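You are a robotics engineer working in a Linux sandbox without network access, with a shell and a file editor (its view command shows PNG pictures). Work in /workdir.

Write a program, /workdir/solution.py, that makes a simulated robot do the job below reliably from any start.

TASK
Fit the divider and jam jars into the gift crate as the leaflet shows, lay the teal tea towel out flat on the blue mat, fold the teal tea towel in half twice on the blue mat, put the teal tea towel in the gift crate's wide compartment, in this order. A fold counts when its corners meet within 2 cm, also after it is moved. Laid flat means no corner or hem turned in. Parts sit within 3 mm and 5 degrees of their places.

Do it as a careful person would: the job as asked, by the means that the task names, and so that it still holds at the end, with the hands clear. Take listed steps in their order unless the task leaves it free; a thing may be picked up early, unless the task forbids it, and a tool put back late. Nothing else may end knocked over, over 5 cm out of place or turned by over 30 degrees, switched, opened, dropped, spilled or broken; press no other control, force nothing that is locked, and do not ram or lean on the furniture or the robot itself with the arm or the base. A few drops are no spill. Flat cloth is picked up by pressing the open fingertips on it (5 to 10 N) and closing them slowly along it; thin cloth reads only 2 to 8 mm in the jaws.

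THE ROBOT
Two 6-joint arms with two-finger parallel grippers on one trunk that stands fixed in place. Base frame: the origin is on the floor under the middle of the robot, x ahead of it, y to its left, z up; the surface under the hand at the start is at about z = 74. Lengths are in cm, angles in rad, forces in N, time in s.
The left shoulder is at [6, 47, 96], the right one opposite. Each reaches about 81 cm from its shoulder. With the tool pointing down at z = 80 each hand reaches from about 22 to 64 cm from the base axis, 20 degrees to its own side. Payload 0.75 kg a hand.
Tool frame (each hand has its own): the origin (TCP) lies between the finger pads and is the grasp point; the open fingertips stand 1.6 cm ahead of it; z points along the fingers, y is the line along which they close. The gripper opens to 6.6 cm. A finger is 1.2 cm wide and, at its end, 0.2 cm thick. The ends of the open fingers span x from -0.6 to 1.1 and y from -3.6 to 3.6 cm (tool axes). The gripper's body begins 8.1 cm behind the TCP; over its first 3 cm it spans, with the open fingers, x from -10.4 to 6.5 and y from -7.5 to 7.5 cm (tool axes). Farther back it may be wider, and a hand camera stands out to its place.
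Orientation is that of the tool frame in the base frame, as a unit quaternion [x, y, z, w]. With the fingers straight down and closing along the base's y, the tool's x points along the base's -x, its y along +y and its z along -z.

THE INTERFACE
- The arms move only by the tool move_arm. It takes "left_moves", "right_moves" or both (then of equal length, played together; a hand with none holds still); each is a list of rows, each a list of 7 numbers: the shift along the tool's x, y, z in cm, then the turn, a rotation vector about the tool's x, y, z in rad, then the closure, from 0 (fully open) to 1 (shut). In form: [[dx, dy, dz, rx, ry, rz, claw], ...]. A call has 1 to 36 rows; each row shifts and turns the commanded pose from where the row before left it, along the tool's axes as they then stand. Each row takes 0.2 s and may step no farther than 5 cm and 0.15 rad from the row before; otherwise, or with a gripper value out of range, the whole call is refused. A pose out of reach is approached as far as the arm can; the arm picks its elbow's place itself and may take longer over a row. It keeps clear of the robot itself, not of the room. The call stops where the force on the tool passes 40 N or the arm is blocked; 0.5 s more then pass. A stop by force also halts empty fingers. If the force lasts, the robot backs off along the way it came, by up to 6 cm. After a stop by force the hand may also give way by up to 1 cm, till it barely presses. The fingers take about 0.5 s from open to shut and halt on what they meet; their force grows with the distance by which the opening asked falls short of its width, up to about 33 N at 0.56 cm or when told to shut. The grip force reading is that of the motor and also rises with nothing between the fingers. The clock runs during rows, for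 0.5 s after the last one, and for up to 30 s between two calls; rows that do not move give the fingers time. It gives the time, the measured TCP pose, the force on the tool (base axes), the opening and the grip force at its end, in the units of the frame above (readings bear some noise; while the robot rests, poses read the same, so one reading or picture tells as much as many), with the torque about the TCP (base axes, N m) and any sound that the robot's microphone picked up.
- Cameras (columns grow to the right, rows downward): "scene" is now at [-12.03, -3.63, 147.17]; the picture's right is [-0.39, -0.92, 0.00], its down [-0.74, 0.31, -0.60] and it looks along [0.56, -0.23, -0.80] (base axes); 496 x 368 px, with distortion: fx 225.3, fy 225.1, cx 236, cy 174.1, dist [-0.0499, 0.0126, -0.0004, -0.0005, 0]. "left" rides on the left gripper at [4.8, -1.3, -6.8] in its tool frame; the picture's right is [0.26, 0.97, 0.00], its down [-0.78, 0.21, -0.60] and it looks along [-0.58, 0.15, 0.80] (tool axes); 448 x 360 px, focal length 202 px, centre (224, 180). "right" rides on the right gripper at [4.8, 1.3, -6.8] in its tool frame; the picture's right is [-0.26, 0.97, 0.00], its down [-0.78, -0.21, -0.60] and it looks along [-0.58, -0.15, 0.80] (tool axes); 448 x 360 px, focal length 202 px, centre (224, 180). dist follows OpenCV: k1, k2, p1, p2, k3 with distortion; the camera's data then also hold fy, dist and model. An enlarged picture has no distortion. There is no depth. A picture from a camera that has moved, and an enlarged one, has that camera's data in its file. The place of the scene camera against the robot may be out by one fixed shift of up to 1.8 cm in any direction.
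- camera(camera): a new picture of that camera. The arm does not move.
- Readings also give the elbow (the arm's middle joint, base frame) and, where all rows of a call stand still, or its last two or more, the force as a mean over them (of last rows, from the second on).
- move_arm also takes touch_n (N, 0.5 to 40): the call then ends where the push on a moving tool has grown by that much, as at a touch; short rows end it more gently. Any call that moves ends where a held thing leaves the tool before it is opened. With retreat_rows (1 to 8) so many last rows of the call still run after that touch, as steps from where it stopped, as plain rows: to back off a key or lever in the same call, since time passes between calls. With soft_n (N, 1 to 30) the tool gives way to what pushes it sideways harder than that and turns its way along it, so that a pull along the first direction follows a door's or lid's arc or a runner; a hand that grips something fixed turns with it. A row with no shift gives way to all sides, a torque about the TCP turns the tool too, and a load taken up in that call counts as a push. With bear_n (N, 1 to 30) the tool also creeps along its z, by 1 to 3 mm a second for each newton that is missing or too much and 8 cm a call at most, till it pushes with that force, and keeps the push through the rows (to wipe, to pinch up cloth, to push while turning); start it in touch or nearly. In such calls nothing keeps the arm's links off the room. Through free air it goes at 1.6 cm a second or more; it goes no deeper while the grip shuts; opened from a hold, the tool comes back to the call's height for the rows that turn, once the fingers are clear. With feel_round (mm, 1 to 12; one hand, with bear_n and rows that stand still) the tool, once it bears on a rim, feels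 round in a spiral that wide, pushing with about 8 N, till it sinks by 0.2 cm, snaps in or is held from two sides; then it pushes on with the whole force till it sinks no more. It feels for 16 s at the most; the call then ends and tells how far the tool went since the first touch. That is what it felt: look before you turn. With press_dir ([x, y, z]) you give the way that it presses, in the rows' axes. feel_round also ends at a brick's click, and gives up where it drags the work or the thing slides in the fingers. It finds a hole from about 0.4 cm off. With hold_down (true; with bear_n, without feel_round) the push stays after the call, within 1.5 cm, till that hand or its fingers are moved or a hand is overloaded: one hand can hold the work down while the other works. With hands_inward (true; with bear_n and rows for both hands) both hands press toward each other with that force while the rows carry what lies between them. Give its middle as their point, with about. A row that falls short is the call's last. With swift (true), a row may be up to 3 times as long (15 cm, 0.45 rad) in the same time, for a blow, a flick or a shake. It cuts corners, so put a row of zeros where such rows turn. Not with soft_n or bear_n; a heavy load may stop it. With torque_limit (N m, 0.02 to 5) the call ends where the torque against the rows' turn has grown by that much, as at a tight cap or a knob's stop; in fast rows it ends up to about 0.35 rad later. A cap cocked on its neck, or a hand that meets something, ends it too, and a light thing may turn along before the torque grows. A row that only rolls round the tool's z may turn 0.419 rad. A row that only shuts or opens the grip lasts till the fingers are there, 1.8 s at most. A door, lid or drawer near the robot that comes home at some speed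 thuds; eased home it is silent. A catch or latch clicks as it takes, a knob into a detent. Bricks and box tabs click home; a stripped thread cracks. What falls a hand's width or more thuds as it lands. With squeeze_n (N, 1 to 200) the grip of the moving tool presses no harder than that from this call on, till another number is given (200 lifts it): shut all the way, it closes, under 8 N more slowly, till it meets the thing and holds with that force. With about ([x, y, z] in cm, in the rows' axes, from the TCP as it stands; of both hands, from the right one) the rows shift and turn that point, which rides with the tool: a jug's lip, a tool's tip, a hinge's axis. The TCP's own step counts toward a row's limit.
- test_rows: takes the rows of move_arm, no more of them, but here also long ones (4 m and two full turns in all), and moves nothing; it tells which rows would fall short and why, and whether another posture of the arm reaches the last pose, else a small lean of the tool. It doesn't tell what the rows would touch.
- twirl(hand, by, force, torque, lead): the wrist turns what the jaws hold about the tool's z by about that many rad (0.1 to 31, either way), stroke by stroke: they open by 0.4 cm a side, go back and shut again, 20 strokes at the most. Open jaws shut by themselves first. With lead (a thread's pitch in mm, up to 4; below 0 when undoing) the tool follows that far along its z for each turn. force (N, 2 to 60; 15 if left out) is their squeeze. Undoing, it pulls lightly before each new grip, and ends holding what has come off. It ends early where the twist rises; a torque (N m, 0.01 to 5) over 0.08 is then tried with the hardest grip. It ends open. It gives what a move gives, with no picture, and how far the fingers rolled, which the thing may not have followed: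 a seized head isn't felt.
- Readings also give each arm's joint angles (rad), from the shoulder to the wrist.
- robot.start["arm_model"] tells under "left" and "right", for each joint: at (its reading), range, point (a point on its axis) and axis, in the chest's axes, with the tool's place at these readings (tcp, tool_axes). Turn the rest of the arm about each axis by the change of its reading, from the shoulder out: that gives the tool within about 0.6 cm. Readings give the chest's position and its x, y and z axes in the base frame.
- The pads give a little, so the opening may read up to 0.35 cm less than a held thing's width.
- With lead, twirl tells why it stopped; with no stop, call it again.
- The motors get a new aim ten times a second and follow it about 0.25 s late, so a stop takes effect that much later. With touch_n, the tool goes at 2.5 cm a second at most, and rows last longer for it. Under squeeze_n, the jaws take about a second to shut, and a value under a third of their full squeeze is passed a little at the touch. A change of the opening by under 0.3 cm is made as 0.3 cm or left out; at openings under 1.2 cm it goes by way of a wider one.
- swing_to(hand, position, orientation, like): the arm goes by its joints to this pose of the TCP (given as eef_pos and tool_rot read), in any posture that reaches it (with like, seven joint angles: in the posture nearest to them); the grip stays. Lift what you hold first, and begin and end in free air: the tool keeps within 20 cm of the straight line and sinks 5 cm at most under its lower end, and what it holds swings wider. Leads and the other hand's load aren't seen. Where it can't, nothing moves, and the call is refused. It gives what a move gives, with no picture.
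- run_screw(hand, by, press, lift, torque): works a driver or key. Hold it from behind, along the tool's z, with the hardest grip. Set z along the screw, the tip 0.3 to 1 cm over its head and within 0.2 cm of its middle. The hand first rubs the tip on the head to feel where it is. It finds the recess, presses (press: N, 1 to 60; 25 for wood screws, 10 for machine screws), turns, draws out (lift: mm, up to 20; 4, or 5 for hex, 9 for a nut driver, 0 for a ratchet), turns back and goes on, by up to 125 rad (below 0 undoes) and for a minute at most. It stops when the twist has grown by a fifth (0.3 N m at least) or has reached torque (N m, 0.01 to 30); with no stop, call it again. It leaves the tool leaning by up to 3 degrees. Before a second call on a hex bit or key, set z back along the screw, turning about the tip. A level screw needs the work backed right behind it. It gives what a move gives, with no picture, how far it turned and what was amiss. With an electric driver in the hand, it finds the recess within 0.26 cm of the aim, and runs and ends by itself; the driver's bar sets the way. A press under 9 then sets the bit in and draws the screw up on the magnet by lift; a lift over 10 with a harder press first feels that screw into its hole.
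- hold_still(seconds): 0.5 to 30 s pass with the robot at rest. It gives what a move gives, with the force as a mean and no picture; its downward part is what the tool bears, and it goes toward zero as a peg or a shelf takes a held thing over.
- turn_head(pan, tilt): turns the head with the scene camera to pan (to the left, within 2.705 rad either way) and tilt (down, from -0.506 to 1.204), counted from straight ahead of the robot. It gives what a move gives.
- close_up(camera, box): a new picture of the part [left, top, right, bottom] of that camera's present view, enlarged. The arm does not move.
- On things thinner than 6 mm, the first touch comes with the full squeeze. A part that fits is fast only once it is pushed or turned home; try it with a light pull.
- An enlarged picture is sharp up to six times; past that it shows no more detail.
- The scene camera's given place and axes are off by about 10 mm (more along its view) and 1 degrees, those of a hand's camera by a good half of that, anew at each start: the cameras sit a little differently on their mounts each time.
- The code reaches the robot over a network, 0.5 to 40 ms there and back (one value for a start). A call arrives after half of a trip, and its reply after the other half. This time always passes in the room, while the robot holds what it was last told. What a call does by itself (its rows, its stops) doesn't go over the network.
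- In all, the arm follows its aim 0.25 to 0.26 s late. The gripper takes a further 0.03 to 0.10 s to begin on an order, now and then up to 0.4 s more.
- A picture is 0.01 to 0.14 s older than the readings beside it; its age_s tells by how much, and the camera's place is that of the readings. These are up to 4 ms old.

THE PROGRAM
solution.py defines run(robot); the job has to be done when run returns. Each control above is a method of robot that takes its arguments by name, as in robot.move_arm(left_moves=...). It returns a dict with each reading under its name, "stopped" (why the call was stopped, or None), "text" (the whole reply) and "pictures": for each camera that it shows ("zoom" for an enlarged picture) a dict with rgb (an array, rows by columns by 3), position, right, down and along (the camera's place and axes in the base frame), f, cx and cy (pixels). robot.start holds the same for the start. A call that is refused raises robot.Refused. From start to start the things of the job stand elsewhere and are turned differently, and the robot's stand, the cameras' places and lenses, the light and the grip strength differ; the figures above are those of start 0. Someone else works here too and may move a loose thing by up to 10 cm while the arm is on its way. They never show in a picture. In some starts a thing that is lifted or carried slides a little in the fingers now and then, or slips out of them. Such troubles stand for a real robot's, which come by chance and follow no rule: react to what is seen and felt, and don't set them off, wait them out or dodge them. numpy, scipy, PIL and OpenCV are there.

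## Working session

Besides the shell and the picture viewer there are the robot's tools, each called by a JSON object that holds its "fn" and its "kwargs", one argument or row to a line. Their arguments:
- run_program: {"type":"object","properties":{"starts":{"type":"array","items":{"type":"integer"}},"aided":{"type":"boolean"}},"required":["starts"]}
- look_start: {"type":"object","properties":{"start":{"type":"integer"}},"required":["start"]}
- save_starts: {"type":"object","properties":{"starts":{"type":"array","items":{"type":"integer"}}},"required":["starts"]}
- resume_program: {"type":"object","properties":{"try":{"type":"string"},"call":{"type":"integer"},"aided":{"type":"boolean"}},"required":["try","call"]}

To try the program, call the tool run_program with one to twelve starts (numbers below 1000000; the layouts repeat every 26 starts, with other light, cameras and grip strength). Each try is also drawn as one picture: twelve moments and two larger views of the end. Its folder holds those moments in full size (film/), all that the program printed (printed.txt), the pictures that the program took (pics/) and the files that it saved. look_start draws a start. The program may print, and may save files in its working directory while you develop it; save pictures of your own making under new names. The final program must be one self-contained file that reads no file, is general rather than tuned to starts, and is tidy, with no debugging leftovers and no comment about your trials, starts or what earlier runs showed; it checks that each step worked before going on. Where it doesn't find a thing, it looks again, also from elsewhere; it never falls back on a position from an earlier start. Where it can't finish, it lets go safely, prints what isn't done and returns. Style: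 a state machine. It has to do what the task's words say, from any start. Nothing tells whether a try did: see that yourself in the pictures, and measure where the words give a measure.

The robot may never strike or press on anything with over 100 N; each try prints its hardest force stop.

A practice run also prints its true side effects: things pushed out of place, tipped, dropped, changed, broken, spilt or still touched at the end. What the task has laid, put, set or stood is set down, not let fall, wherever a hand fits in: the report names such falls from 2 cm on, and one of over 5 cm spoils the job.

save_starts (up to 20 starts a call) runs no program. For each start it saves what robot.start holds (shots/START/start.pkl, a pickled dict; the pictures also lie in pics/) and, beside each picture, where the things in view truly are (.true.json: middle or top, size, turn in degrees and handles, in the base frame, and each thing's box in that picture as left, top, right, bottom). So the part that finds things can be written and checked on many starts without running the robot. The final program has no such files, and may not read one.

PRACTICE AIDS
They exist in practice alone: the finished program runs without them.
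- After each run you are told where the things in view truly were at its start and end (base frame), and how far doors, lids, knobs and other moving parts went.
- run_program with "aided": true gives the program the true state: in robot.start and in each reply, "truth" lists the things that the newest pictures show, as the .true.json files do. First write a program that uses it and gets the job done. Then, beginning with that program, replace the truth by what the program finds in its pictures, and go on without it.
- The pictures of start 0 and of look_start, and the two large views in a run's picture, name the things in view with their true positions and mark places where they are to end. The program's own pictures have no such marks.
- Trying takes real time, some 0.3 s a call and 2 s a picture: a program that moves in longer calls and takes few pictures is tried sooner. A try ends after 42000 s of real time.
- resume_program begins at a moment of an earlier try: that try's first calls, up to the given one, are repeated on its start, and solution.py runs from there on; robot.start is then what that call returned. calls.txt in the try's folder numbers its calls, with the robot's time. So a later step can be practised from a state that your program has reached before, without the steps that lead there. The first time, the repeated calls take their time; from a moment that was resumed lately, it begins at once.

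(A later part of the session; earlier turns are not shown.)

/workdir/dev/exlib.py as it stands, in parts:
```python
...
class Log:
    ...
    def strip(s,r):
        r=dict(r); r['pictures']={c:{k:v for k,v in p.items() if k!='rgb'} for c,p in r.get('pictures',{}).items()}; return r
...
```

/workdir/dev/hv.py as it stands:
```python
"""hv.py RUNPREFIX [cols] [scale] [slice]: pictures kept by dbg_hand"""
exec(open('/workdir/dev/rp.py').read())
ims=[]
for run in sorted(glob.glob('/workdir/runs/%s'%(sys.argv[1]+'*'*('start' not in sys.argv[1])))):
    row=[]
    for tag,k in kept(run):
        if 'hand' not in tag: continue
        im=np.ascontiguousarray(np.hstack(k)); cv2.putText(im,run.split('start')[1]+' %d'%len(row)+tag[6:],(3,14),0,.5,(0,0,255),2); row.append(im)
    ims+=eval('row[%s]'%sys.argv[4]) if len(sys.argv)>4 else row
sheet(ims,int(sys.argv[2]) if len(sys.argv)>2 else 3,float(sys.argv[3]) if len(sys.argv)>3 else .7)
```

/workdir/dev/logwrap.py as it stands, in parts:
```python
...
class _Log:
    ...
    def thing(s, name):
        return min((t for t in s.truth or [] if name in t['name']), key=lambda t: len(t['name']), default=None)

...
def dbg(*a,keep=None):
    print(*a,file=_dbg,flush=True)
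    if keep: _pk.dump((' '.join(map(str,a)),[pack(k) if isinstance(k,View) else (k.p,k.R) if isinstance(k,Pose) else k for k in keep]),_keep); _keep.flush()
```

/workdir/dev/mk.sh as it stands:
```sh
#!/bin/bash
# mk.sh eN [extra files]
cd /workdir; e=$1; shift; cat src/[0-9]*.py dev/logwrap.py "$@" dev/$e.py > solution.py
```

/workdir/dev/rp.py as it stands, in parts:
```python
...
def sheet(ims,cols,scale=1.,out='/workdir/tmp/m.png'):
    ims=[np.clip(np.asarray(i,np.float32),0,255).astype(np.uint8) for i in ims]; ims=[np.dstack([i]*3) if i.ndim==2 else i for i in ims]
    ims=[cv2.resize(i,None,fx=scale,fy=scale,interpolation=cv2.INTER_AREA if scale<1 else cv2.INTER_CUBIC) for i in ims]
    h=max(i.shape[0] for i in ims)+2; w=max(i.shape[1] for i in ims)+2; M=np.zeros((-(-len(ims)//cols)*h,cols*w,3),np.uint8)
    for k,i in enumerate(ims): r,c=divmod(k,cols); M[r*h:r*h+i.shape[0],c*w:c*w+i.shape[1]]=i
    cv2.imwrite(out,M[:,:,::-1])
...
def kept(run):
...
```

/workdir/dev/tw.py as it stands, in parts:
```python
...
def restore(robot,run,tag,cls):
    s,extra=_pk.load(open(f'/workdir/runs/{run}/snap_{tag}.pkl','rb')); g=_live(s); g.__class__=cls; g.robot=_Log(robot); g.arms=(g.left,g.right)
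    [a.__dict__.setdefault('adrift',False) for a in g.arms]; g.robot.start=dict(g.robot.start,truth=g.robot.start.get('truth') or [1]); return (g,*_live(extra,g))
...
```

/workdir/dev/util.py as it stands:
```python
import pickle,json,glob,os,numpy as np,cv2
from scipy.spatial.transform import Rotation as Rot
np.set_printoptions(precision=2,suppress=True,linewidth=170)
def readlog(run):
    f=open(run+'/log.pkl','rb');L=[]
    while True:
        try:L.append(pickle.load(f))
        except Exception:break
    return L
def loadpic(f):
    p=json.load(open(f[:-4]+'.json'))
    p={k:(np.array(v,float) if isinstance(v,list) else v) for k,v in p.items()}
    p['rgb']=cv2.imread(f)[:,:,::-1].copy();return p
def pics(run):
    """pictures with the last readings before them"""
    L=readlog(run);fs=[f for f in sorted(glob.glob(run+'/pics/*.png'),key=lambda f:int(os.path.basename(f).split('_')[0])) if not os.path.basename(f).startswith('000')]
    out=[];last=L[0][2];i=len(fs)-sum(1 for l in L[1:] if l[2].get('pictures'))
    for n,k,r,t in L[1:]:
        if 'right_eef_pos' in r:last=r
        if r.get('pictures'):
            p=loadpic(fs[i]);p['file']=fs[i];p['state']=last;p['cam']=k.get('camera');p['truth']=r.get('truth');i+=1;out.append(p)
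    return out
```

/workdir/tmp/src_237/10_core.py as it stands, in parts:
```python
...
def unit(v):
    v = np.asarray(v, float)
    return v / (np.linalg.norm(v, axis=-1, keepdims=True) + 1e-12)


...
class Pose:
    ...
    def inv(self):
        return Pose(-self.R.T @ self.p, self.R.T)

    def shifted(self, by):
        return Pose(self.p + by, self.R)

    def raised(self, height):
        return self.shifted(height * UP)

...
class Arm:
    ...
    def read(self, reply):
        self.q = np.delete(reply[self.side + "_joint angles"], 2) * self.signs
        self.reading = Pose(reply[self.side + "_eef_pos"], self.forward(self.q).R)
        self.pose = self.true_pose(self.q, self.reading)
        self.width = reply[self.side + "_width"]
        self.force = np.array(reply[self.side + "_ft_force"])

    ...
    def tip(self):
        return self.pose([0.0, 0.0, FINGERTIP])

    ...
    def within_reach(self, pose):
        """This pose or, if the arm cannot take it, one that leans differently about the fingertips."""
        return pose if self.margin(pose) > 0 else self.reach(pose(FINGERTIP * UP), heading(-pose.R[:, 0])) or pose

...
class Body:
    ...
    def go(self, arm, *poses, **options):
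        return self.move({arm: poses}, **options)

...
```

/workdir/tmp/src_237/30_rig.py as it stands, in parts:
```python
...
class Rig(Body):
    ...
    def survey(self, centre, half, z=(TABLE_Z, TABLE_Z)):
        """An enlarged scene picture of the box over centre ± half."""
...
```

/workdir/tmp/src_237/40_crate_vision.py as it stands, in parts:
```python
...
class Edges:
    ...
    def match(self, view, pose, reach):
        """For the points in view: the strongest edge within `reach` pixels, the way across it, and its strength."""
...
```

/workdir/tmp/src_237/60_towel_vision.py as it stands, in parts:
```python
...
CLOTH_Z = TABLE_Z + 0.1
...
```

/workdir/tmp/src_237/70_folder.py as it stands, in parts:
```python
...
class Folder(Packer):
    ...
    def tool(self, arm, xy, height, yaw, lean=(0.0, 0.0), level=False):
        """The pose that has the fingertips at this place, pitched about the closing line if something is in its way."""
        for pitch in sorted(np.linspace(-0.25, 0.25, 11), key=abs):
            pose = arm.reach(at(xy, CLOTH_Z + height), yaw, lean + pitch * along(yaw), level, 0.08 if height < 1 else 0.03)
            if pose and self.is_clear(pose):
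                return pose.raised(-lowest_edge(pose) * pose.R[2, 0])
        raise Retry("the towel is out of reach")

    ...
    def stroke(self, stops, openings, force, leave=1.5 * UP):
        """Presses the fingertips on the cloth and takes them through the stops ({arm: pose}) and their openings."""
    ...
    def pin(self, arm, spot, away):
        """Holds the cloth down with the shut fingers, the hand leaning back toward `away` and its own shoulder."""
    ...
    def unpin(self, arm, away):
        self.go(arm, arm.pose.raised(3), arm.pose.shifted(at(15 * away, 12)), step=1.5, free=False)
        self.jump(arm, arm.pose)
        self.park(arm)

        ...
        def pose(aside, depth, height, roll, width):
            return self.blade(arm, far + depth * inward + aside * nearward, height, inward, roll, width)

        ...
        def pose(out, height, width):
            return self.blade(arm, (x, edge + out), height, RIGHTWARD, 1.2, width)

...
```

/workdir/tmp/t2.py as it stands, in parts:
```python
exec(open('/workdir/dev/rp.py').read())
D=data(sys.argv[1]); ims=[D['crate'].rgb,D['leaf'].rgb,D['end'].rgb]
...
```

{"fn": "resume_program", "kwargs": {
  "try": "238_start47",
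  "call": 252,
  "aided": true
}}

```text
start 47: the program ran to its end; ended at 356 s after 24 calls; force stops 0; side effects: jc towel is still touched; picture: runs/239_start47/film.png
truly, at the start (base frame, cm): crate divider middle [43.0, -38.0, 77.0], turned -90.0 degrees; strawberry jam jar middle [47.5, -49.8, 78.0], turned -90.0 degrees; quince jam jar middle [51.8, -43.3, 78.0], turned -90.0 degrees; gooseberry jam jar middle [38.5, -49.8, 78.0], turned -90.0 degrees; rhubarb jam jar middle [34.2, -43.3, 78.0], turned -90.0 degrees; blackberry jam jar middle [43.0, -43.3, 78.0], turned -90.0 degrees; teal tea towel middle [45.4, 29.4, 75.5], its own corners [[58.3, 16.5, 74.1], [66.2, 31.7, 74.1], [26.4, 24.9, 74.1], [36.3, 16.7, 74.1]], 37% lying open; blue mat top [45.0, 3.0, 74.0], turned -90.0 degrees; gift crate's wide compartment top [43.0, -44.1, 74.6], turned -90.0 degrees; gift crate middle [43.0, -40.5, 76.1], turned -90.0 degrees
truly, at the end (base frame, cm): crate divider middle [42.7, -32.6, 77.0], turned -90.0 degrees; strawberry jam jar middle [32.2, -29.1, 78.0], turned -89.0 degrees; quince jam jar middle [37.5, -28.9, 78.0], turned -89.0 degrees; gooseberry jam jar middle [42.7, -29.0, 78.0], turned -90.0 degrees; rhubarb jam jar middle [48.0, -28.8, 78.0], turned -90.0 degrees; blackberry jam jar middle [53.4, -28.9, 78.0], turned -90.0 degrees; teal tea towel middle [40.9, 3.6, 75.4], its own corners [[47.2, 19.8, 86.6], [26.6, 21.6, 74.1], [32.9, -22.9, 74.1], [62.6, -8.2, 74.1]], 74% lying open; blue mat top [45.0, 3.0, 74.0], turned -90.0 degrees; gift crate's wide compartment top [42.9, -43.7, 74.6], turned -90.0 degrees; jam gift leaflet middle [77.1, -16.8, 87.3], turned -77.0 degrees; gift crate middle [42.8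, -40.1, 76.1], turned -90.0 degrees
```

```bash
cd /workdir && grep -a "^T" runs/239*/dbg.txt; python3 dev/hv.py 239 2 1
```

```text
T 1 start 78.5 [56.0, 23.2, 76.0] [-0.4  1.3  3.3]
T 5 up 88.8 [45.8, 21.5, 86.0] [-1.4  2.3  3.6]
T 9 turn 88.5 [46.4, 22.0, 86.2] [-2.6  3.8  3.3]
T 14 shut 88.5 [46.8, 22.1, 86.4] [-3.   3.9  3.1]
T 18 shake z 90.7 [47.7, 20.0, 88.8] [-3.8  1.8  0.7]
T 22 shake y 88.4 [47.3, 19.8, 86.6] [-3.4  1.6  2.9]
```

View /workdir/tmp/m.png

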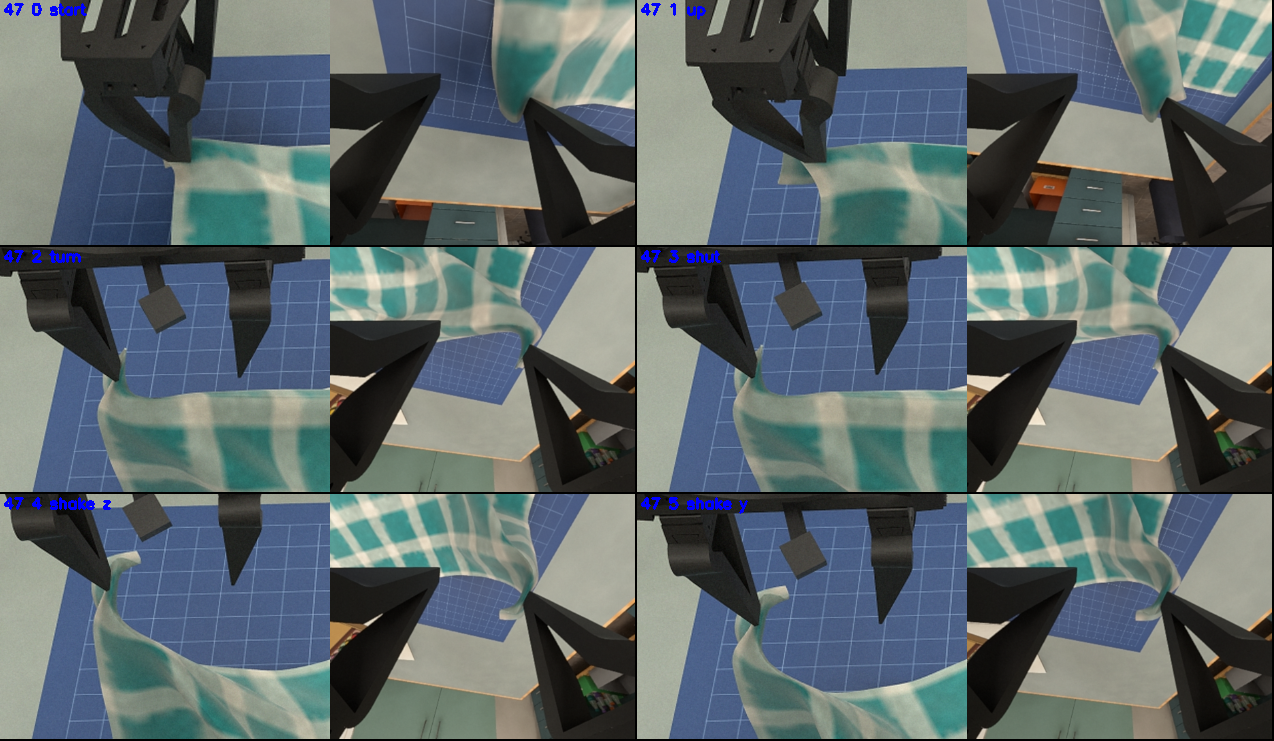

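```bash
cd /workdir && cat > dev/u7.py <<'EOF'
def run(robot):
    g,_=restore(robot,'238_start47','252',Job); L,R=g.arms; g.check_unmoved=lambda:0
    def T(tag):
        g.survey((45,10),(25,35),(74,90)); t=g.robot.thing('towel'); dbg('T',g.robot.n,tag,t['top_z'],t['own_corners'],L.pose.inv()(t['own_corners'][0]).round(1),L.force)
        v=g.survey(L.tip[:2],(15,15),(74,L.tip[2]+3)).rgb.astype(np.uint8); h=g.robot.camera(camera='left')['pictures']['left']['rgb']
        dbg('  hand','X'+tag,keep=(cv2.resize(v,(330,245)),cv2.resize(h,(305,245)))); return t['top_z']>78
    y=L.yaw
    g.stroke([{L:g.tool(L,xy,0,y,level=True)} for xy in np.r_[np.linspace((56,22),(52,22),6),np.linspace((52,22),(57,22),6),np.linspace((57,22),(57,25),6)]],[6]*18,5)
    g.go(L,L.pose.raised(7))
    if not T('rub'): return
    g.pin(R,np.array([42,10.]),unit([-1,-1])); T('pin')
    for h in (3,3,3,3):
        g.go(L,g.tool(L,L.tip[:2],L.tip[2]-CLOTH_Z+h,y),step=1,free=False)
        if not T('pull'): break
    g.unpin(R,unit([-1,-1])); T('end')
EOF
bash dev/mk.sh u7 dev/tw.py
```

```text
(no output)
```

{"fn": "resume_program", "kwargs": {
  "try": "238_start47",
  "call": 252,
  "aided": true
}}

```text
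start 47: the program ran to its end; ended at 402 s after 41 calls; force stops 0; side effects: jc towel is still touched; picture: runs/240_start47/film.png
truly, at the start (base frame, cm): crate divider middle [43.0, -38.0, 77.0], turned -90.0 degrees; strawberry jam jar middle [47.5, -49.8, 78.0], turned -90.0 degrees; quince jam jar middle [51.8, -43.3, 78.0], turned -90.0 degrees; gooseberry jam jar middle [38.5, -49.8, 78.0], turned -90.0 degrees; rhubarb jam jar middle [34.2, -43.3, 78.0], turned -90.0 degrees; blackberry jam jar middle [43.0, -43.3, 78.0], turned -90.0 degrees; teal tea towel middle [45.4, 29.4, 75.5], its own corners [[58.3, 16.5, 74.1], [66.2, 31.7, 74.1], [26.4, 24.9, 74.1], [36.3, 16.7, 74.1]], 37% lying open; blue mat top [45.0, 3.0, 74.0], turned -90.0 degrees; gift crate's wide compartment top [43.0, -44.1, 74.6], turned -90.0 degrees; gift crate middle [43.0, -40.5, 76.1], turned -90.0 degrees
truly, at the end (base frame, cm): crate divider middle [42.7, -32.6, 77.0], turned -90.0 degrees; strawberry jam jar middle [32.2, -29.1, 78.0], turned -89.0 degrees; quince jam jar middle [37.5, -28.9, 78.0], turned -89.0 degrees; gooseberry jam jar middle [42.7, -29.0, 78.0], turned -90.0 degrees; rhubarb jam jar middle [48.0, -28.8, 78.0], turned -90.0 degrees; blackberry jam jar middle [53.4, -28.9, 78.0], turned -90.0 degrees; teal tea towel middle [47.3, 6.1, 77.4], its own corners [[55.0, 26.4, 92.5], [37.3, 27.4, 74.1], [33.3, -17.2, 74.1], [65.7, -11.1, 74.1]], 77% lying open; blue mat top [45.0, 3.0, 74.0], turned -90.0 degrees; gift crate's wide compartment top [42.9, -43.7, 74.6], turned -90.0 degrees; gift crate middle [42.8, -40.1, 76.1], turned -90.0 degrees
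```

```bash
cd /workdir && grep -a "^T" runs/240*/dbg.txt; python3 dev/hv.py 240 2 .8
```

```text
T 8 rub 83.7 [[56.7, 26.4, 81.3], [29.1, 23.8, 74.1], [31.4, -21.4, 74.1], [63.9, -17.0, 74.1]] [-1.7  0.6  3.2] [-3.3  1.6 -8.2]
T 14 pin 83.8 [[56.7, 26.5, 81.4], [29.2, 24.0, 74.1], [31.4, -21.2, 74.1], [64.0, -16.8, 74.1]] [-1.8  0.6  3.1] [-3.8  1.7 -8. ]
T 18 pull 86.5 [[56.3, 26.6, 84.2], [30.0, 24.4, 74.1], [31.9, -20.8, 74.1], [64.4, -15.6, 74.1]] [-1.9  1.   3.2] [23.5 -9.8 -1.2]
T 22 pull 89.4 [[56.0, 26.4, 87.2], [31.6, 24.8, 74.1], [32.4, -20.3, 74.1], [64.7, -14.5, 74.1]] [-1.9  1.1  3. ] [-4.1  0.1 -9.3]
T 26 pull 91.5 [[55.1, 26.2, 89.2], [32.9, 24.8, 74.1], [32.7, -20.0, 74.1], [64.9, -13.4, 74.1]] [-2.   1.6  3.1] [ 21.5 -11.8  -1.4]
T 30 pull 93.5 [[54.4, 25.8, 91.3], [34.2, 24.8, 74.1], [33.0, -19.8, 74.1], [65.1, -12.4, 74.1]] [-2.1  1.8  2.9] [  2.6  -4.2 -10.7]
T 39 end 94.6 [[55.0, 26.4, 92.5], [37.3, 27.4, 74.1], [33.3, -17.2, 74.1], [65.7, -11.1, 74.1]] [-2.3  1.6  2.9] [-2.6  1.4 -8.5]
```

View /workdir/tmp/m.png

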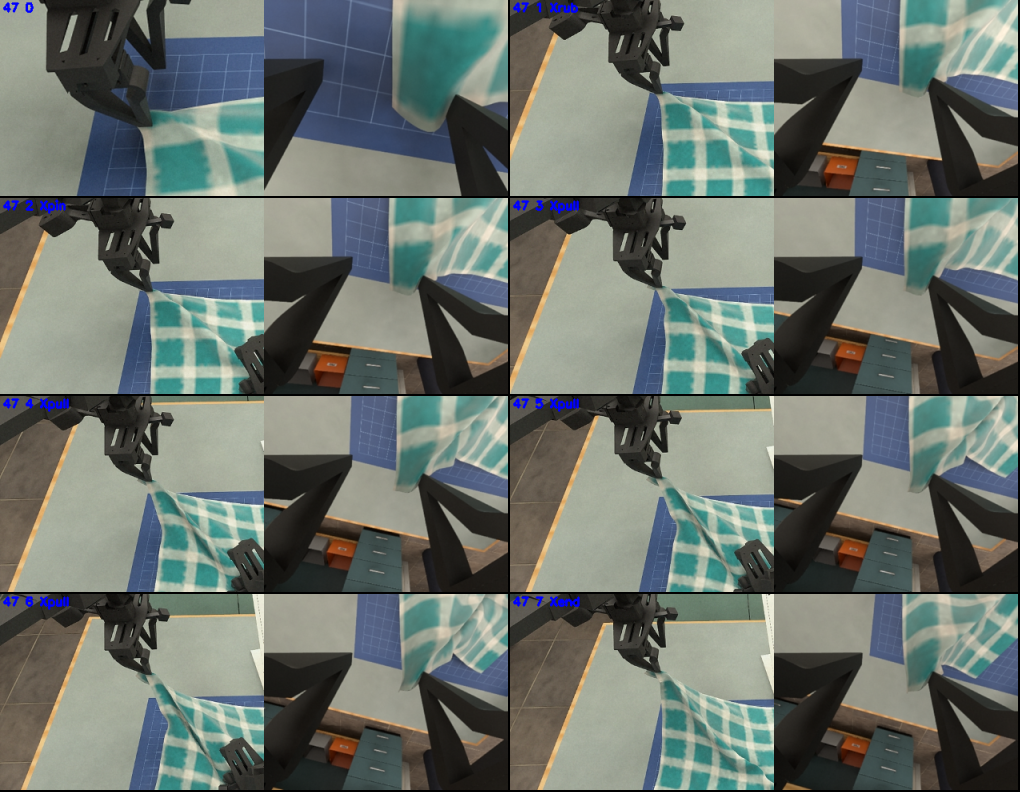

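```bash
cd /workdir && cat > dev/u7.py <<'EOF'
def run(robot):
    g,_=restore(robot,'238_start47','252',Job); L,R=g.arms; g.check_unmoved=lambda:0
    def T(tag):
        g.survey((45,10),(25,35),(74,90)); t=g.robot.thing('towel'); dbg('T',g.robot.n,tag,t['top_z'],t['own_corners'],L.pose.inv()(t['own_corners'][0]).round(1),L.force,R.tip)
        v=g.survey(L.tip[:2],(15,15),(74,L.tip[2]+3)).rgb.astype(np.uint8); h=g.robot.camera(camera='left')['pictures']['left']['rgb']
        dbg('  hand','X'+tag,keep=(cv2.resize(v,(330,245)),cv2.resize(h,(305,245)))); return t['top_z']>78
    y=L.yaw; _p=g.press; g.press=lambda a,f,*r,**k:_p(a,18,*r,**k)
    g.pin(R,np.array([42,10.]),unit([-1,-1])); T('pin')
    for h in (8,4,4,4):
        g.go(L,g.tool(L,L.tip[:2],L.tip[2]-CLOTH_Z+h,y),step=1,free=False)
        if not T('pull'): break
    g.unpin(R,unit([-1,-1])); T('end')
EOF
bash dev/mk.sh u7 dev/tw.py
```

```text
(no output)
```

{"fn": "resume_program", "kwargs": {
  "try": "238_start47",
  "call": 252,
  "aided": true
}}

```text
start 47: the program crashed; ended at 381 s after 28 calls; force stops 0; side effects: jc towel is still touched; picture: runs/241_start47/film.png
truly, at the start (base frame, cm): crate divider middle [43.0, -38.0, 77.0], turned -90.0 degrees; strawberry jam jar middle [47.5, -49.8, 78.0], turned -90.0 degrees; quince jam jar middle [51.8, -43.3, 78.0], turned -90.0 degrees; gooseberry jam jar middle [38.5, -49.8, 78.0], turned -90.0 degrees; rhubarb jam jar middle [34.2, -43.3, 78.0], turned -90.0 degrees; blackberry jam jar middle [43.0, -43.3, 78.0], turned -90.0 degrees; teal tea towel middle [45.4, 29.4, 75.5], its own corners [[58.3, 16.5, 74.1], [66.2, 31.7, 74.1], [26.4, 24.9, 74.1], [36.3, 16.7, 74.1]], 37% lying open; blue mat top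 [45.0, 3.0, 74.0], turned -90.0 degrees; gift crate's wide compartment top [43.0, -44.1, 74.6], turned -90.0 degrees; gift crate middle [43.0, -40.5, 76.1], turned -90.0 degrees
truly, at the end (base frame, cm): crate divider middle [42.7, -32.6, 77.0], turned -90.0 degrees; quince jam jar middle [37.5, -28.9, 78.0], turned -89.0 degrees; gooseberry jam jar middle [42.7, -29.0, 78.0], turned -90.0 degrees; rhubarb jam jar middle [48.0, -28.8, 78.0], turned -90.0 degrees; blackberry jam jar middle [53.4, -28.9, 78.0], turned -90.0 degrees; teal tea towel middle [46.6, 3.8, 77.4], its own corners [[53.5, 23.2, 92.8], [38.3, 25.4, 74.1], [31.8, -18.8, 74.1], [64.5, -13.8, 74.1]], 75% lying open; blue mat top [45.0, 3.0, 74.0], turned -90.0 degrees; gift crate's wide compartment top [42.9, -43.7, 74.6], turned -90.0 degrees; gift crate middle [42.8, -40.1, 76.1], turned -90.0 degrees
Traceback (most recent call last):
  File "solution.py", line 2551, in run
    g.unpin(R,unit([-1,-1])); T('end')
    ~~~~~~~^^^^^^^^^^^^^^^^^
  File "solution.py", line 1889, in unpin
    self.park(arm)
    ~~~~~~~~~^^^^^
  File "solution.py", line 538, in park
    first_that_works(lambda step: self.move({arm: route(arm) for arm in arms or self.arms}, step, opening), (3.5, 2.0, 1.5))
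    ~~~~~~~~~~~~~~~~^^^^^^^^^^^^^^^^^^^^^^^^^^^^^^^^^^^^^^^^^^^^^^^^^^^^^^^^^^^^^^^^^^^^^^^^^^^^^^^^^^^^^^^^^^^^^^^^^^^^^^^^
  File "solution.py", line 24, in first_that_works
    return plan(options[-1])
  File "solution.py", line 538, in <lambda>
    first_that_works(lambda step: self.move({arm: route(arm) for arm in arms or self.arms}, step, opening), (3.5, 2.0, 1.5))
                                  ~~~~~~~~~^^^^^^^^^^^^^^^^^^^^^^^^^^^^^^^^^^^^^^^^^^^^^^^^^^^^^^^^^^^^^^^
  File "solution.py", line 319, in move
    raise Retry("a hand was held up on its way")
<run_path>.Retry: a hand was held up on its way
```

```bash
cd /workdir && grep -a "^T\|STOP" runs/241*/dbg.txt; python3 dev/hv.py 241 2 .8
```

```text
T 4 pin 78.6 [[55.8, 23.3, 75.8], [27.0, 22.2, 74.1], [29.5, -22.9, 74.1], [62.2, -21.3, 74.1]] [-0.5  1.4  3.5] [-5.   2.1 -6.4] [42.75 11.03 74.04]
T 8 pull 85.9 [[55.9, 24.1, 83.5], [29.7, 23.0, 74.1], [30.5, -22.2, 74.1], [63.2, -18.7, 74.1]] [-1.6  1.4  3.3] [ 19.4 -10.6  -2.1] [42.95 11.35 74.04]
T 12 pull 88.9 [[55.3, 23.9, 86.6], [31.4, 23.1, 74.1], [31.0, -21.8, 74.1], [63.6, -17.2, 74.1]] [-1.8  1.4  3.1] [ -5.5  -0.2 -11.9] [43.08 11.5  74.05]
T 16 pull 91.3 [[54.2, 23.4, 89.0], [32.6, 23.2, 74.1], [31.2, -21.5, 74.1], [63.8, -16.4, 74.1]] [-2.   1.7  3. ] [ -3.2  -2.  -15.4] [43.33 11.61 74.21]
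T 20 pull 92.7 [[53.2, 22.8, 90.4], [33.2, 23.3, 74.1], [31.3, -21.4, 74.1], [63.8, -15.9, 74.1]] [-2.1  1.9  2.9] [ 11.1  -8.9 -15.2] [43.34 11.6  74.06]
STOP short (block) ["row 20 (row 20: the arm would meet the robot's body; short by 0.1 cm and 0.087 rad)"]
STOP short (block) ["row 1 (row 1: the arm would meet the robot's body; short by 0.5 cm and 0.07 rad)"]
STOP short (block) ["row 1 (row 1: the arm would meet the robot's body; short by 0.5 cm and 0.052 rad)"]
```

```bash
cd /workdir && cat > dev/u7.py <<'EOF'
def run(robot):
    g,_=restore(robot,'238_start47','252',Job); L,R=g.arms; g.check_unmoved=lambda:0
    def T(tag):
        g.survey((45,10),(25,35),(74,90)); t=g.robot.thing('towel'); dbg('T',g.robot.n,tag,t['top_z'],t['own_corners'][0],L.pose.inv()(t['own_corners'][0]).round(1),L.force,unit(L.pose.inv()(R.tip)))
        v=g.survey(L.tip[:2],(15,15),(74,L.tip[2]+3)).rgb.astype(np.uint8); h=g.robot.close_up(camera='left',box=[245,110,335,182])['pictures']['zoom']['rgb']
        dbg('  hand','X'+tag,keep=(cv2.resize(v,(330,245)),cv2.resize(h,(305,245)))); return t['top_z']>77
    y=L.yaw; _p=g.press; g.press=lambda a,f,*r,**k:_p(a,20,*r,**k); dbg('T yaw',y,L.q)
    g.pin(R,np.array([45,4.]),unit([-.3,-1]))
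    for dy in (0,-1.2,-2.4,-3.6,-4.8):
        for out in (0,5):
            P=g.tool(L,np.array([53,17.5])+out*unit([.5,.85]),5,y+dy,level=True); P=P.shifted(-3*P.R[:,1]); g.go(L,L.within_reach(P),step=1.5,free=False)
        if not T('pull %.1f'%dy): break
EOF
bash dev/mk.sh u7 dev/tw.py
```

```text
(no output)
```

{"fn": "resume_program", "kwargs": {
  "try": "238_start47",
  "call": 252,
  "aided": true
}}

```text
start 47: the program ran to its end; ended at 373 s after 28 calls; force stops 0; side effects: jc towel is still touched; picture: runs/242_start47/film.png
truly, at the start (base frame, cm): crate divider middle [43.0, -38.0, 77.0], turned -90.0 degrees; strawberry jam jar middle [47.5, -49.8, 78.0], turned -90.0 degrees; quince jam jar middle [51.8, -43.3, 78.0], turned -90.0 degrees; gooseberry jam jar middle [38.5, -49.8, 78.0], turned -90.0 degrees; rhubarb jam jar middle [34.2, -43.3, 78.0], turned -90.0 degrees; blackberry jam jar middle [43.0, -43.3, 78.0], turned -90.0 degrees; teal tea towel middle [45.4, 29.4, 75.5], its own corners [[58.3, 16.5, 74.1], [66.2, 31.7, 74.1], [26.4, 24.9, 74.1], [36.3, 16.7, 74.1]], 37% lying open; blue mat top [45.0, 3.0, 74.0], turned -90.0 degrees; gift crate's wide compartment top [43.0, -44.1, 74.6], turned -90.0 degrees; gift crate middle [43.0, -40.5, 76.1], turned -90.0 degrees
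truly, at the end (base frame, cm): crate divider middle [42.7, -32.6, 77.0], turned -90.0 degrees; strawberry jam jar middle [32.2, -29.1, 78.0], turned -89.0 degrees; quince jam jar middle [37.5, -28.9, 78.0], turned -89.0 degrees; gooseberry jam jar middle [42.7, -29.0, 78.0], turned -90.0 degrees; blackberry jam jar middle [53.4, -28.9, 78.0], turned -90.0 degrees; teal tea towel middle [45.6, 1.7, 74.6], its own corners [[53.7, 20.0, 79.7], [30.7, 24.1, 74.1], [30.3, -21.4, 74.1], [63.3, -18.5, 74.1]], 88% lying open; blue mat top [45.0, 3.0, 74.0], turned -90.0 degrees; gift crate's wide compartment top [42.9, -43.7, 74.6], turned -90.0 degrees; jam gift leaflet middle [77.1, -16.8, 87.3], turned -77.0 degrees; gift crate middle [42.8, -40.1, 76.1], turned -90.0 degrees
```

```bash
cd /workdir && grep -a "^T\|STOP" runs/242*/dbg.txt; python3 dev/hv.py 242 2 .8
```

```text
T yaw 1.531537881749171 [-0.43  1.    0.82 -0.07  1.32 -1.96]
T 6 pull 0.0 79.2 [57.5, 23.3, 76.7] [-1.7  0.8  3.1] [-26.   11.3   0.6] [0.77 0.53 0.35]
T 11 pull -1.2 79.7 [56.9, 20.7, 77.3] [-0.9  1.3  3.2] [ 23.9 -15.1  -4. ] [ 0.79 -0.54  0.28]
T 16 pull -2.4 81.1 [56.1, 18.8, 78.8] [-2.9  1.6  1.8] [-0.4  0.2 -5.6] [-0.38 -0.84  0.39]
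T 21 pull -3.6 80.6 [54.3, 19.2, 78.1] [-2.8  3.4  1.4] [ 18.4 -12.9  -4.9] [-0.99  0.15 -0.02]
T 26 pull -4.8 80.3 [53.7, 20.0, 79.7] [-1.2  5.   0.3] [-18.8   8.1   0.5] [-0.31  0.92  0.25]
```

View /workdir/tmp/m.png

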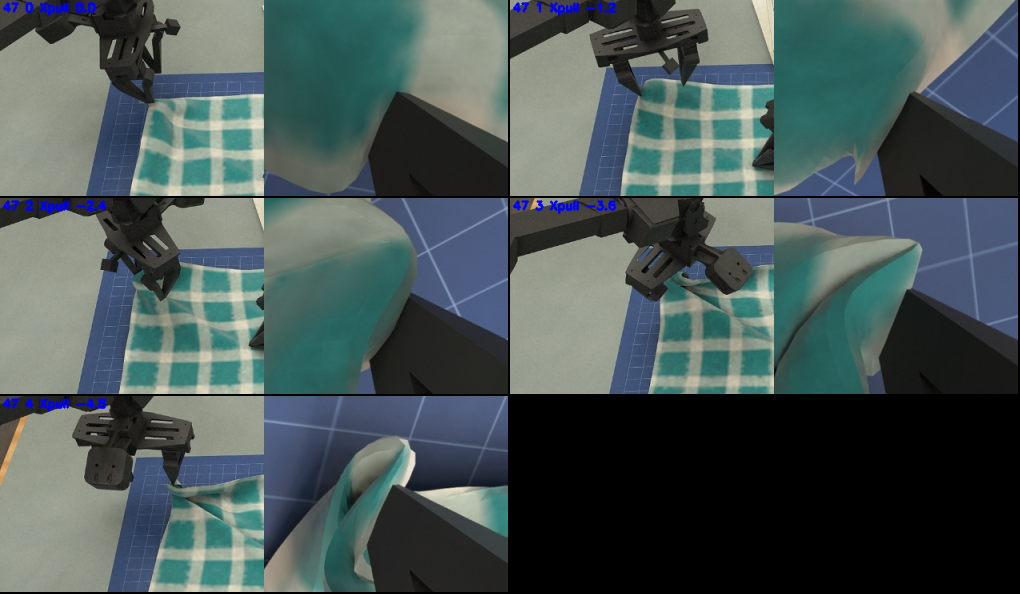

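```bash
cd /workdir && echo "lay-outs:" $(grep -a -h " laid " runs/*/dbg.txt | wc -l); grep -a -E "^T [0-9]+ see .* top (9|10)[0-9]\." runs/*/dbg.txt | cut -d: -f1 | uniq; for p in 16 17 18 19 20 21 22 23; do echo $p: $(grep -a -h "behind" runs/$p?_*/dbg.txt | awk '{printf "%s ", $2}'); done; python3 - <<'EOF'
import subprocess
exec(open('/workdir/dev/rp.py').read())
ims=[]
for s in (42,50,40,46):
    row=[np.ascontiguousarray(np.hstack(k)) for tag,k in kept('/workdir/runs/238_start%d'%s) if 'hand' in tag]
    tags=[tag for tag,k in kept('/workdir/runs/238_start%d'%s) if 'hand' in tag]
    i=[n for n,t in enumerate(tags) if 'scooped' in t][0]
    for im in row[i-1:i+2]: cv2.putText(im,str(s),(3,14),0,.5,(0,0,255),2); ims.append(im)
sheet(ims,3,.75)
EOF
```

```text
lay-outs: 168
runs/238_start47/dbg.txt
16: 0.00 0.00 0.00 0.00 0.00 0.00 0.00 0.00 0.00 0.00 0.00 0.00 0.00 0.00 0.00 0.00 0.00 0.00 0.00 0.00
17:
18: 0.00 0.00 0.05 0.00 0.02 0.93 0.00 0.00 0.00 0.94 0.52 0.00 0.00 0.00 0.00 0.01 0.00 0.16 0.27 0.18 0.00 0.00 0.00 0.84 0.84 0.21 0.00 0.12 0.00 0.33 0.31 0.37 0.38 0.13 0.00 0.18 0.00 0.15 0.00 0.15 0.00 0.19 0.00
19:
20: 0.01 0.00
21: 0.00 0.00 0.00 0.00 0.00 0.00 0.33 0.00 0.00 0.00 0.00 0.00 0.00 0.00 0.00 0.00 0.00 0.00 0.00 0.00
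22:
23: 0.00 0.00 0.00 0.69 0.00 0.00 0.00 0.00 0.00 0.00 0.78 0.00 0.00
```

View /workdir/tmp/m.png

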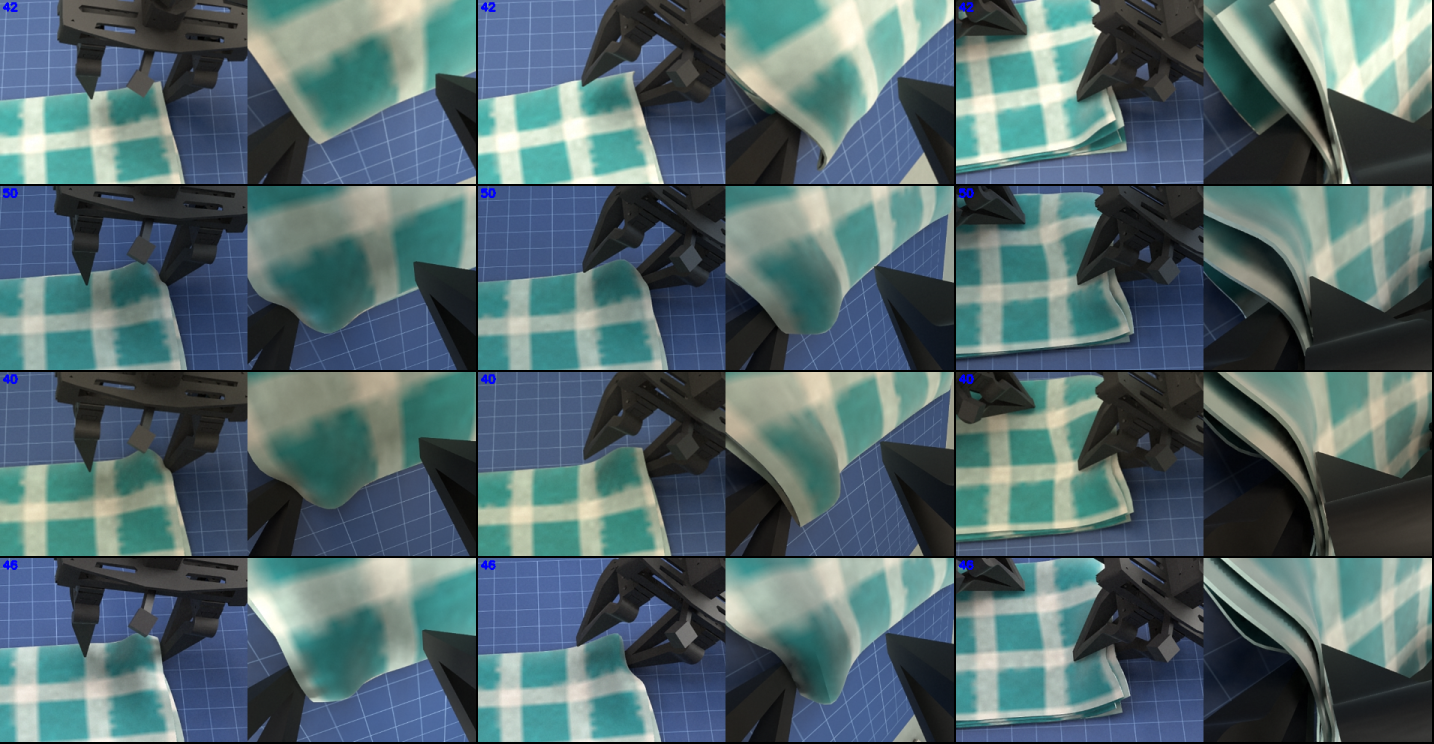

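```bash
cd /workdir && python3 - <<'EOF'
import glob,re,sys
sys.path.insert(0,'dev')
out={0:[],1:[]}
for f in sorted(glob.glob('runs/1[5-9]?_*/dbg.txt')+glob.glob('runs/2??_*/dbg.txt')):
    L=open(f,errors='ignore').read().split('\n')
    for i,l in enumerate(L):
        if l.strip().startswith('behind'):
            w=[x.split()[1] for x in L[max(i-5,0):i] if re.match(r'pinch \d',x)]
            h=[x.split()[5] for x in L[max(i-3,0):i] if ' held w' in x]
            gp=[x.split('gaps')[1] for x in L[max(i-3,0):i] if ' held w' in x]
            b=float(l.split()[1])
            if w and int(f.split('/')[1][:3])>=186 or w and b>.08: out[b>.08].append('%s:%s/%s'%(f.split('/')[1].replace('_start','_'),w[-1],h[-1] if h else '')+(' b%.2f'%b if b>.08 else ''))
print(' '.join(out[0]));print();print('; '.join(out[1]))
EOF
grep -n "def take_hems" -A24 src/70_folder.py | grep DBG; grep -n "def lift_end" -A14 src/70_folder.py | grep DBG;  grep -n "def stow(" -A16 src/70_folder.py | grep DBG
```

```text
189_1:0.41/0.41 189_10:0.3/0.0 189_10:0.36/0.36 189_14:0.49/0.49 189_16:0.43/0.43 189_18:0.49/0.49 189_20:0.43/0.43 189_23:0.43/0.43 189_24:0.41/0.41 189_25:0.38/0.38 205_15:0.25/0.0 205_15:0.4/0.4 210_1:0.39/0.39 210_10:0.39/0.39 210_16:0.42/0.42 210_17:0.39/0.39 210_18:0.42/0.42 210_20:0.37/0.37 210_7:0.37/0.37 212_21:0.43/0.43 215_26:0.44/0.44 215_27:0.43/0.43 215_29:0.46/0.46 215_31:0.43/0.43 215_34:0.42/0.42 215_35:0.38/0.38 215_36:0.41/0.41 215_37:0.42/0.42 215_38:0.44/0.44 215_48:0.39/0.39 219_38:0.37/0.37 238_33:0.4/0.4 238_39:0.4/0.4 238_40:0.42/0.42 238_42:0.38/0.38 238_43:0.38/0.38 238_44:0.43/0.43 238_45:0.42/0.42 238_46:0.46/0.46 238_49:0.43/0.43 238_50:0.44/0.44 238_51:0.42/0.42

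185_16:0.16/0.0 b0.93; 185_17:0.34/0.34 b0.94; 185_17:0.29/0.29 b0.52; 187_22:0.29/0.0 b0.16; 188_17:0.25/0.0 b0.27; 189_1:0.28/0.0 b0.18; 189_14:0.19/0.0 b0.84; 189_14:0.16/0.0 b0.84; 189_14:0.26/0.0 b0.21; 189_16:0.26/0.0 b0.12; 189_17:0.22/0.0 b0.33; 189_17:0.28/0.0 b0.31; 189_17:0.25/0.0 b0.37; 189_17:0.27/0.0 b0.38; 189_18:0.3/0.0 b0.13; 189_20:0.25/0.0 b0.18; 189_23:0.29/0.0 b0.15; 189_24:0.25/0.0 b0.15; 189_25:0.24/0.0 b0.19; 210_21:0.34/0.34 b0.33; 238_42:0.32/0.32 b0.69; 238_50:0.34/0.34 b0.78
220-        dbg_hand(self, arm, 'scooped')  # DBG
224-        dbg('pinch', arm.width, arm.tip); dbg_hand(self, arm, 'shut'); dbg_towel(self, 'held', False)  # DBG
243-        dbg('  behind %.2f' % share); dbg_towel(self, 'lifted', False); dbg_hand(self, arm)  # DBG
532-        dbg_towel(self, 'down'); dbg_hand(self, arm)  # DBG
```

```bash
cd /workdir && python3 - <<'EOF'
exec(open('/workdir/dev/rp.py').read())
ims=[]
for s in (42,50):
    K=[(tag,k) for tag,k in kept('/workdir/runs/238_start%d'%s) if 'hand' in tag]
    row=[np.ascontiguousarray(np.hstack(k)) for tag,k in K]
    i=[n for n,(t,_) in enumerate(K) if 'scooped' in t][0]
    for im in row[i+2:i+4]+row[i+5:i+6]: cv2.putText(im,str(s),(3,14),0,.5,(0,0,255),2); ims.append(im)
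sheet(ims,3,.75)
EOF
grep -a -h -A7 "behind 0.[67]" runs/238_start{42,50}/dbg.txt | grep -a "^T\|edges" | sed -E 's/box \[\[[^]]*\], \[[^]]*\], \[[^]]*\], \[[^]]*\]\]//' | cut -c1-220
```

```text
T 327 lifted w 0.0 0.29 top 89.7 open 0.22  [[31.9, 5.1, 89.5], [31.9, 4.2, 89.4], [31.4, 3.7, 87.9], [31.4, -4.5, 74.1]] gaps [0.9, 1.7, 2.2]
T 335 see w 0.0 2.52 top 76.4 open 0.26  [[32.9, -4.7, 75.9], [32.9, -4.8, 75.7], [35.5, -2.9, 74.2], [31.7, -5.2, 74.1]] gaps [0.2, 4.4, 2.2, 3.6, 3.6, 2.0]
T 320 lifted w 0.0 0.27 top 90.1 open 0.21  [[28.9, 2.3, 88.6], [29.0, 1.0, 88.3], [31.6, -2.1, 87.0], [29.9, -7.5, 74.1]] gaps [1.3, 14.1, 4.2, 5.4]
T 328 see w 0.0 2.52 top 77.5 open 0.26  [[31.3, -7.4, 74.4], [31.7, -7.7, 74.3], [33.3, -7.7, 74.2], [29.5, -7.2, 74.1]] gaps [0.5, 3.8, 1.8, 1.6, 2.0, 2.3]
```

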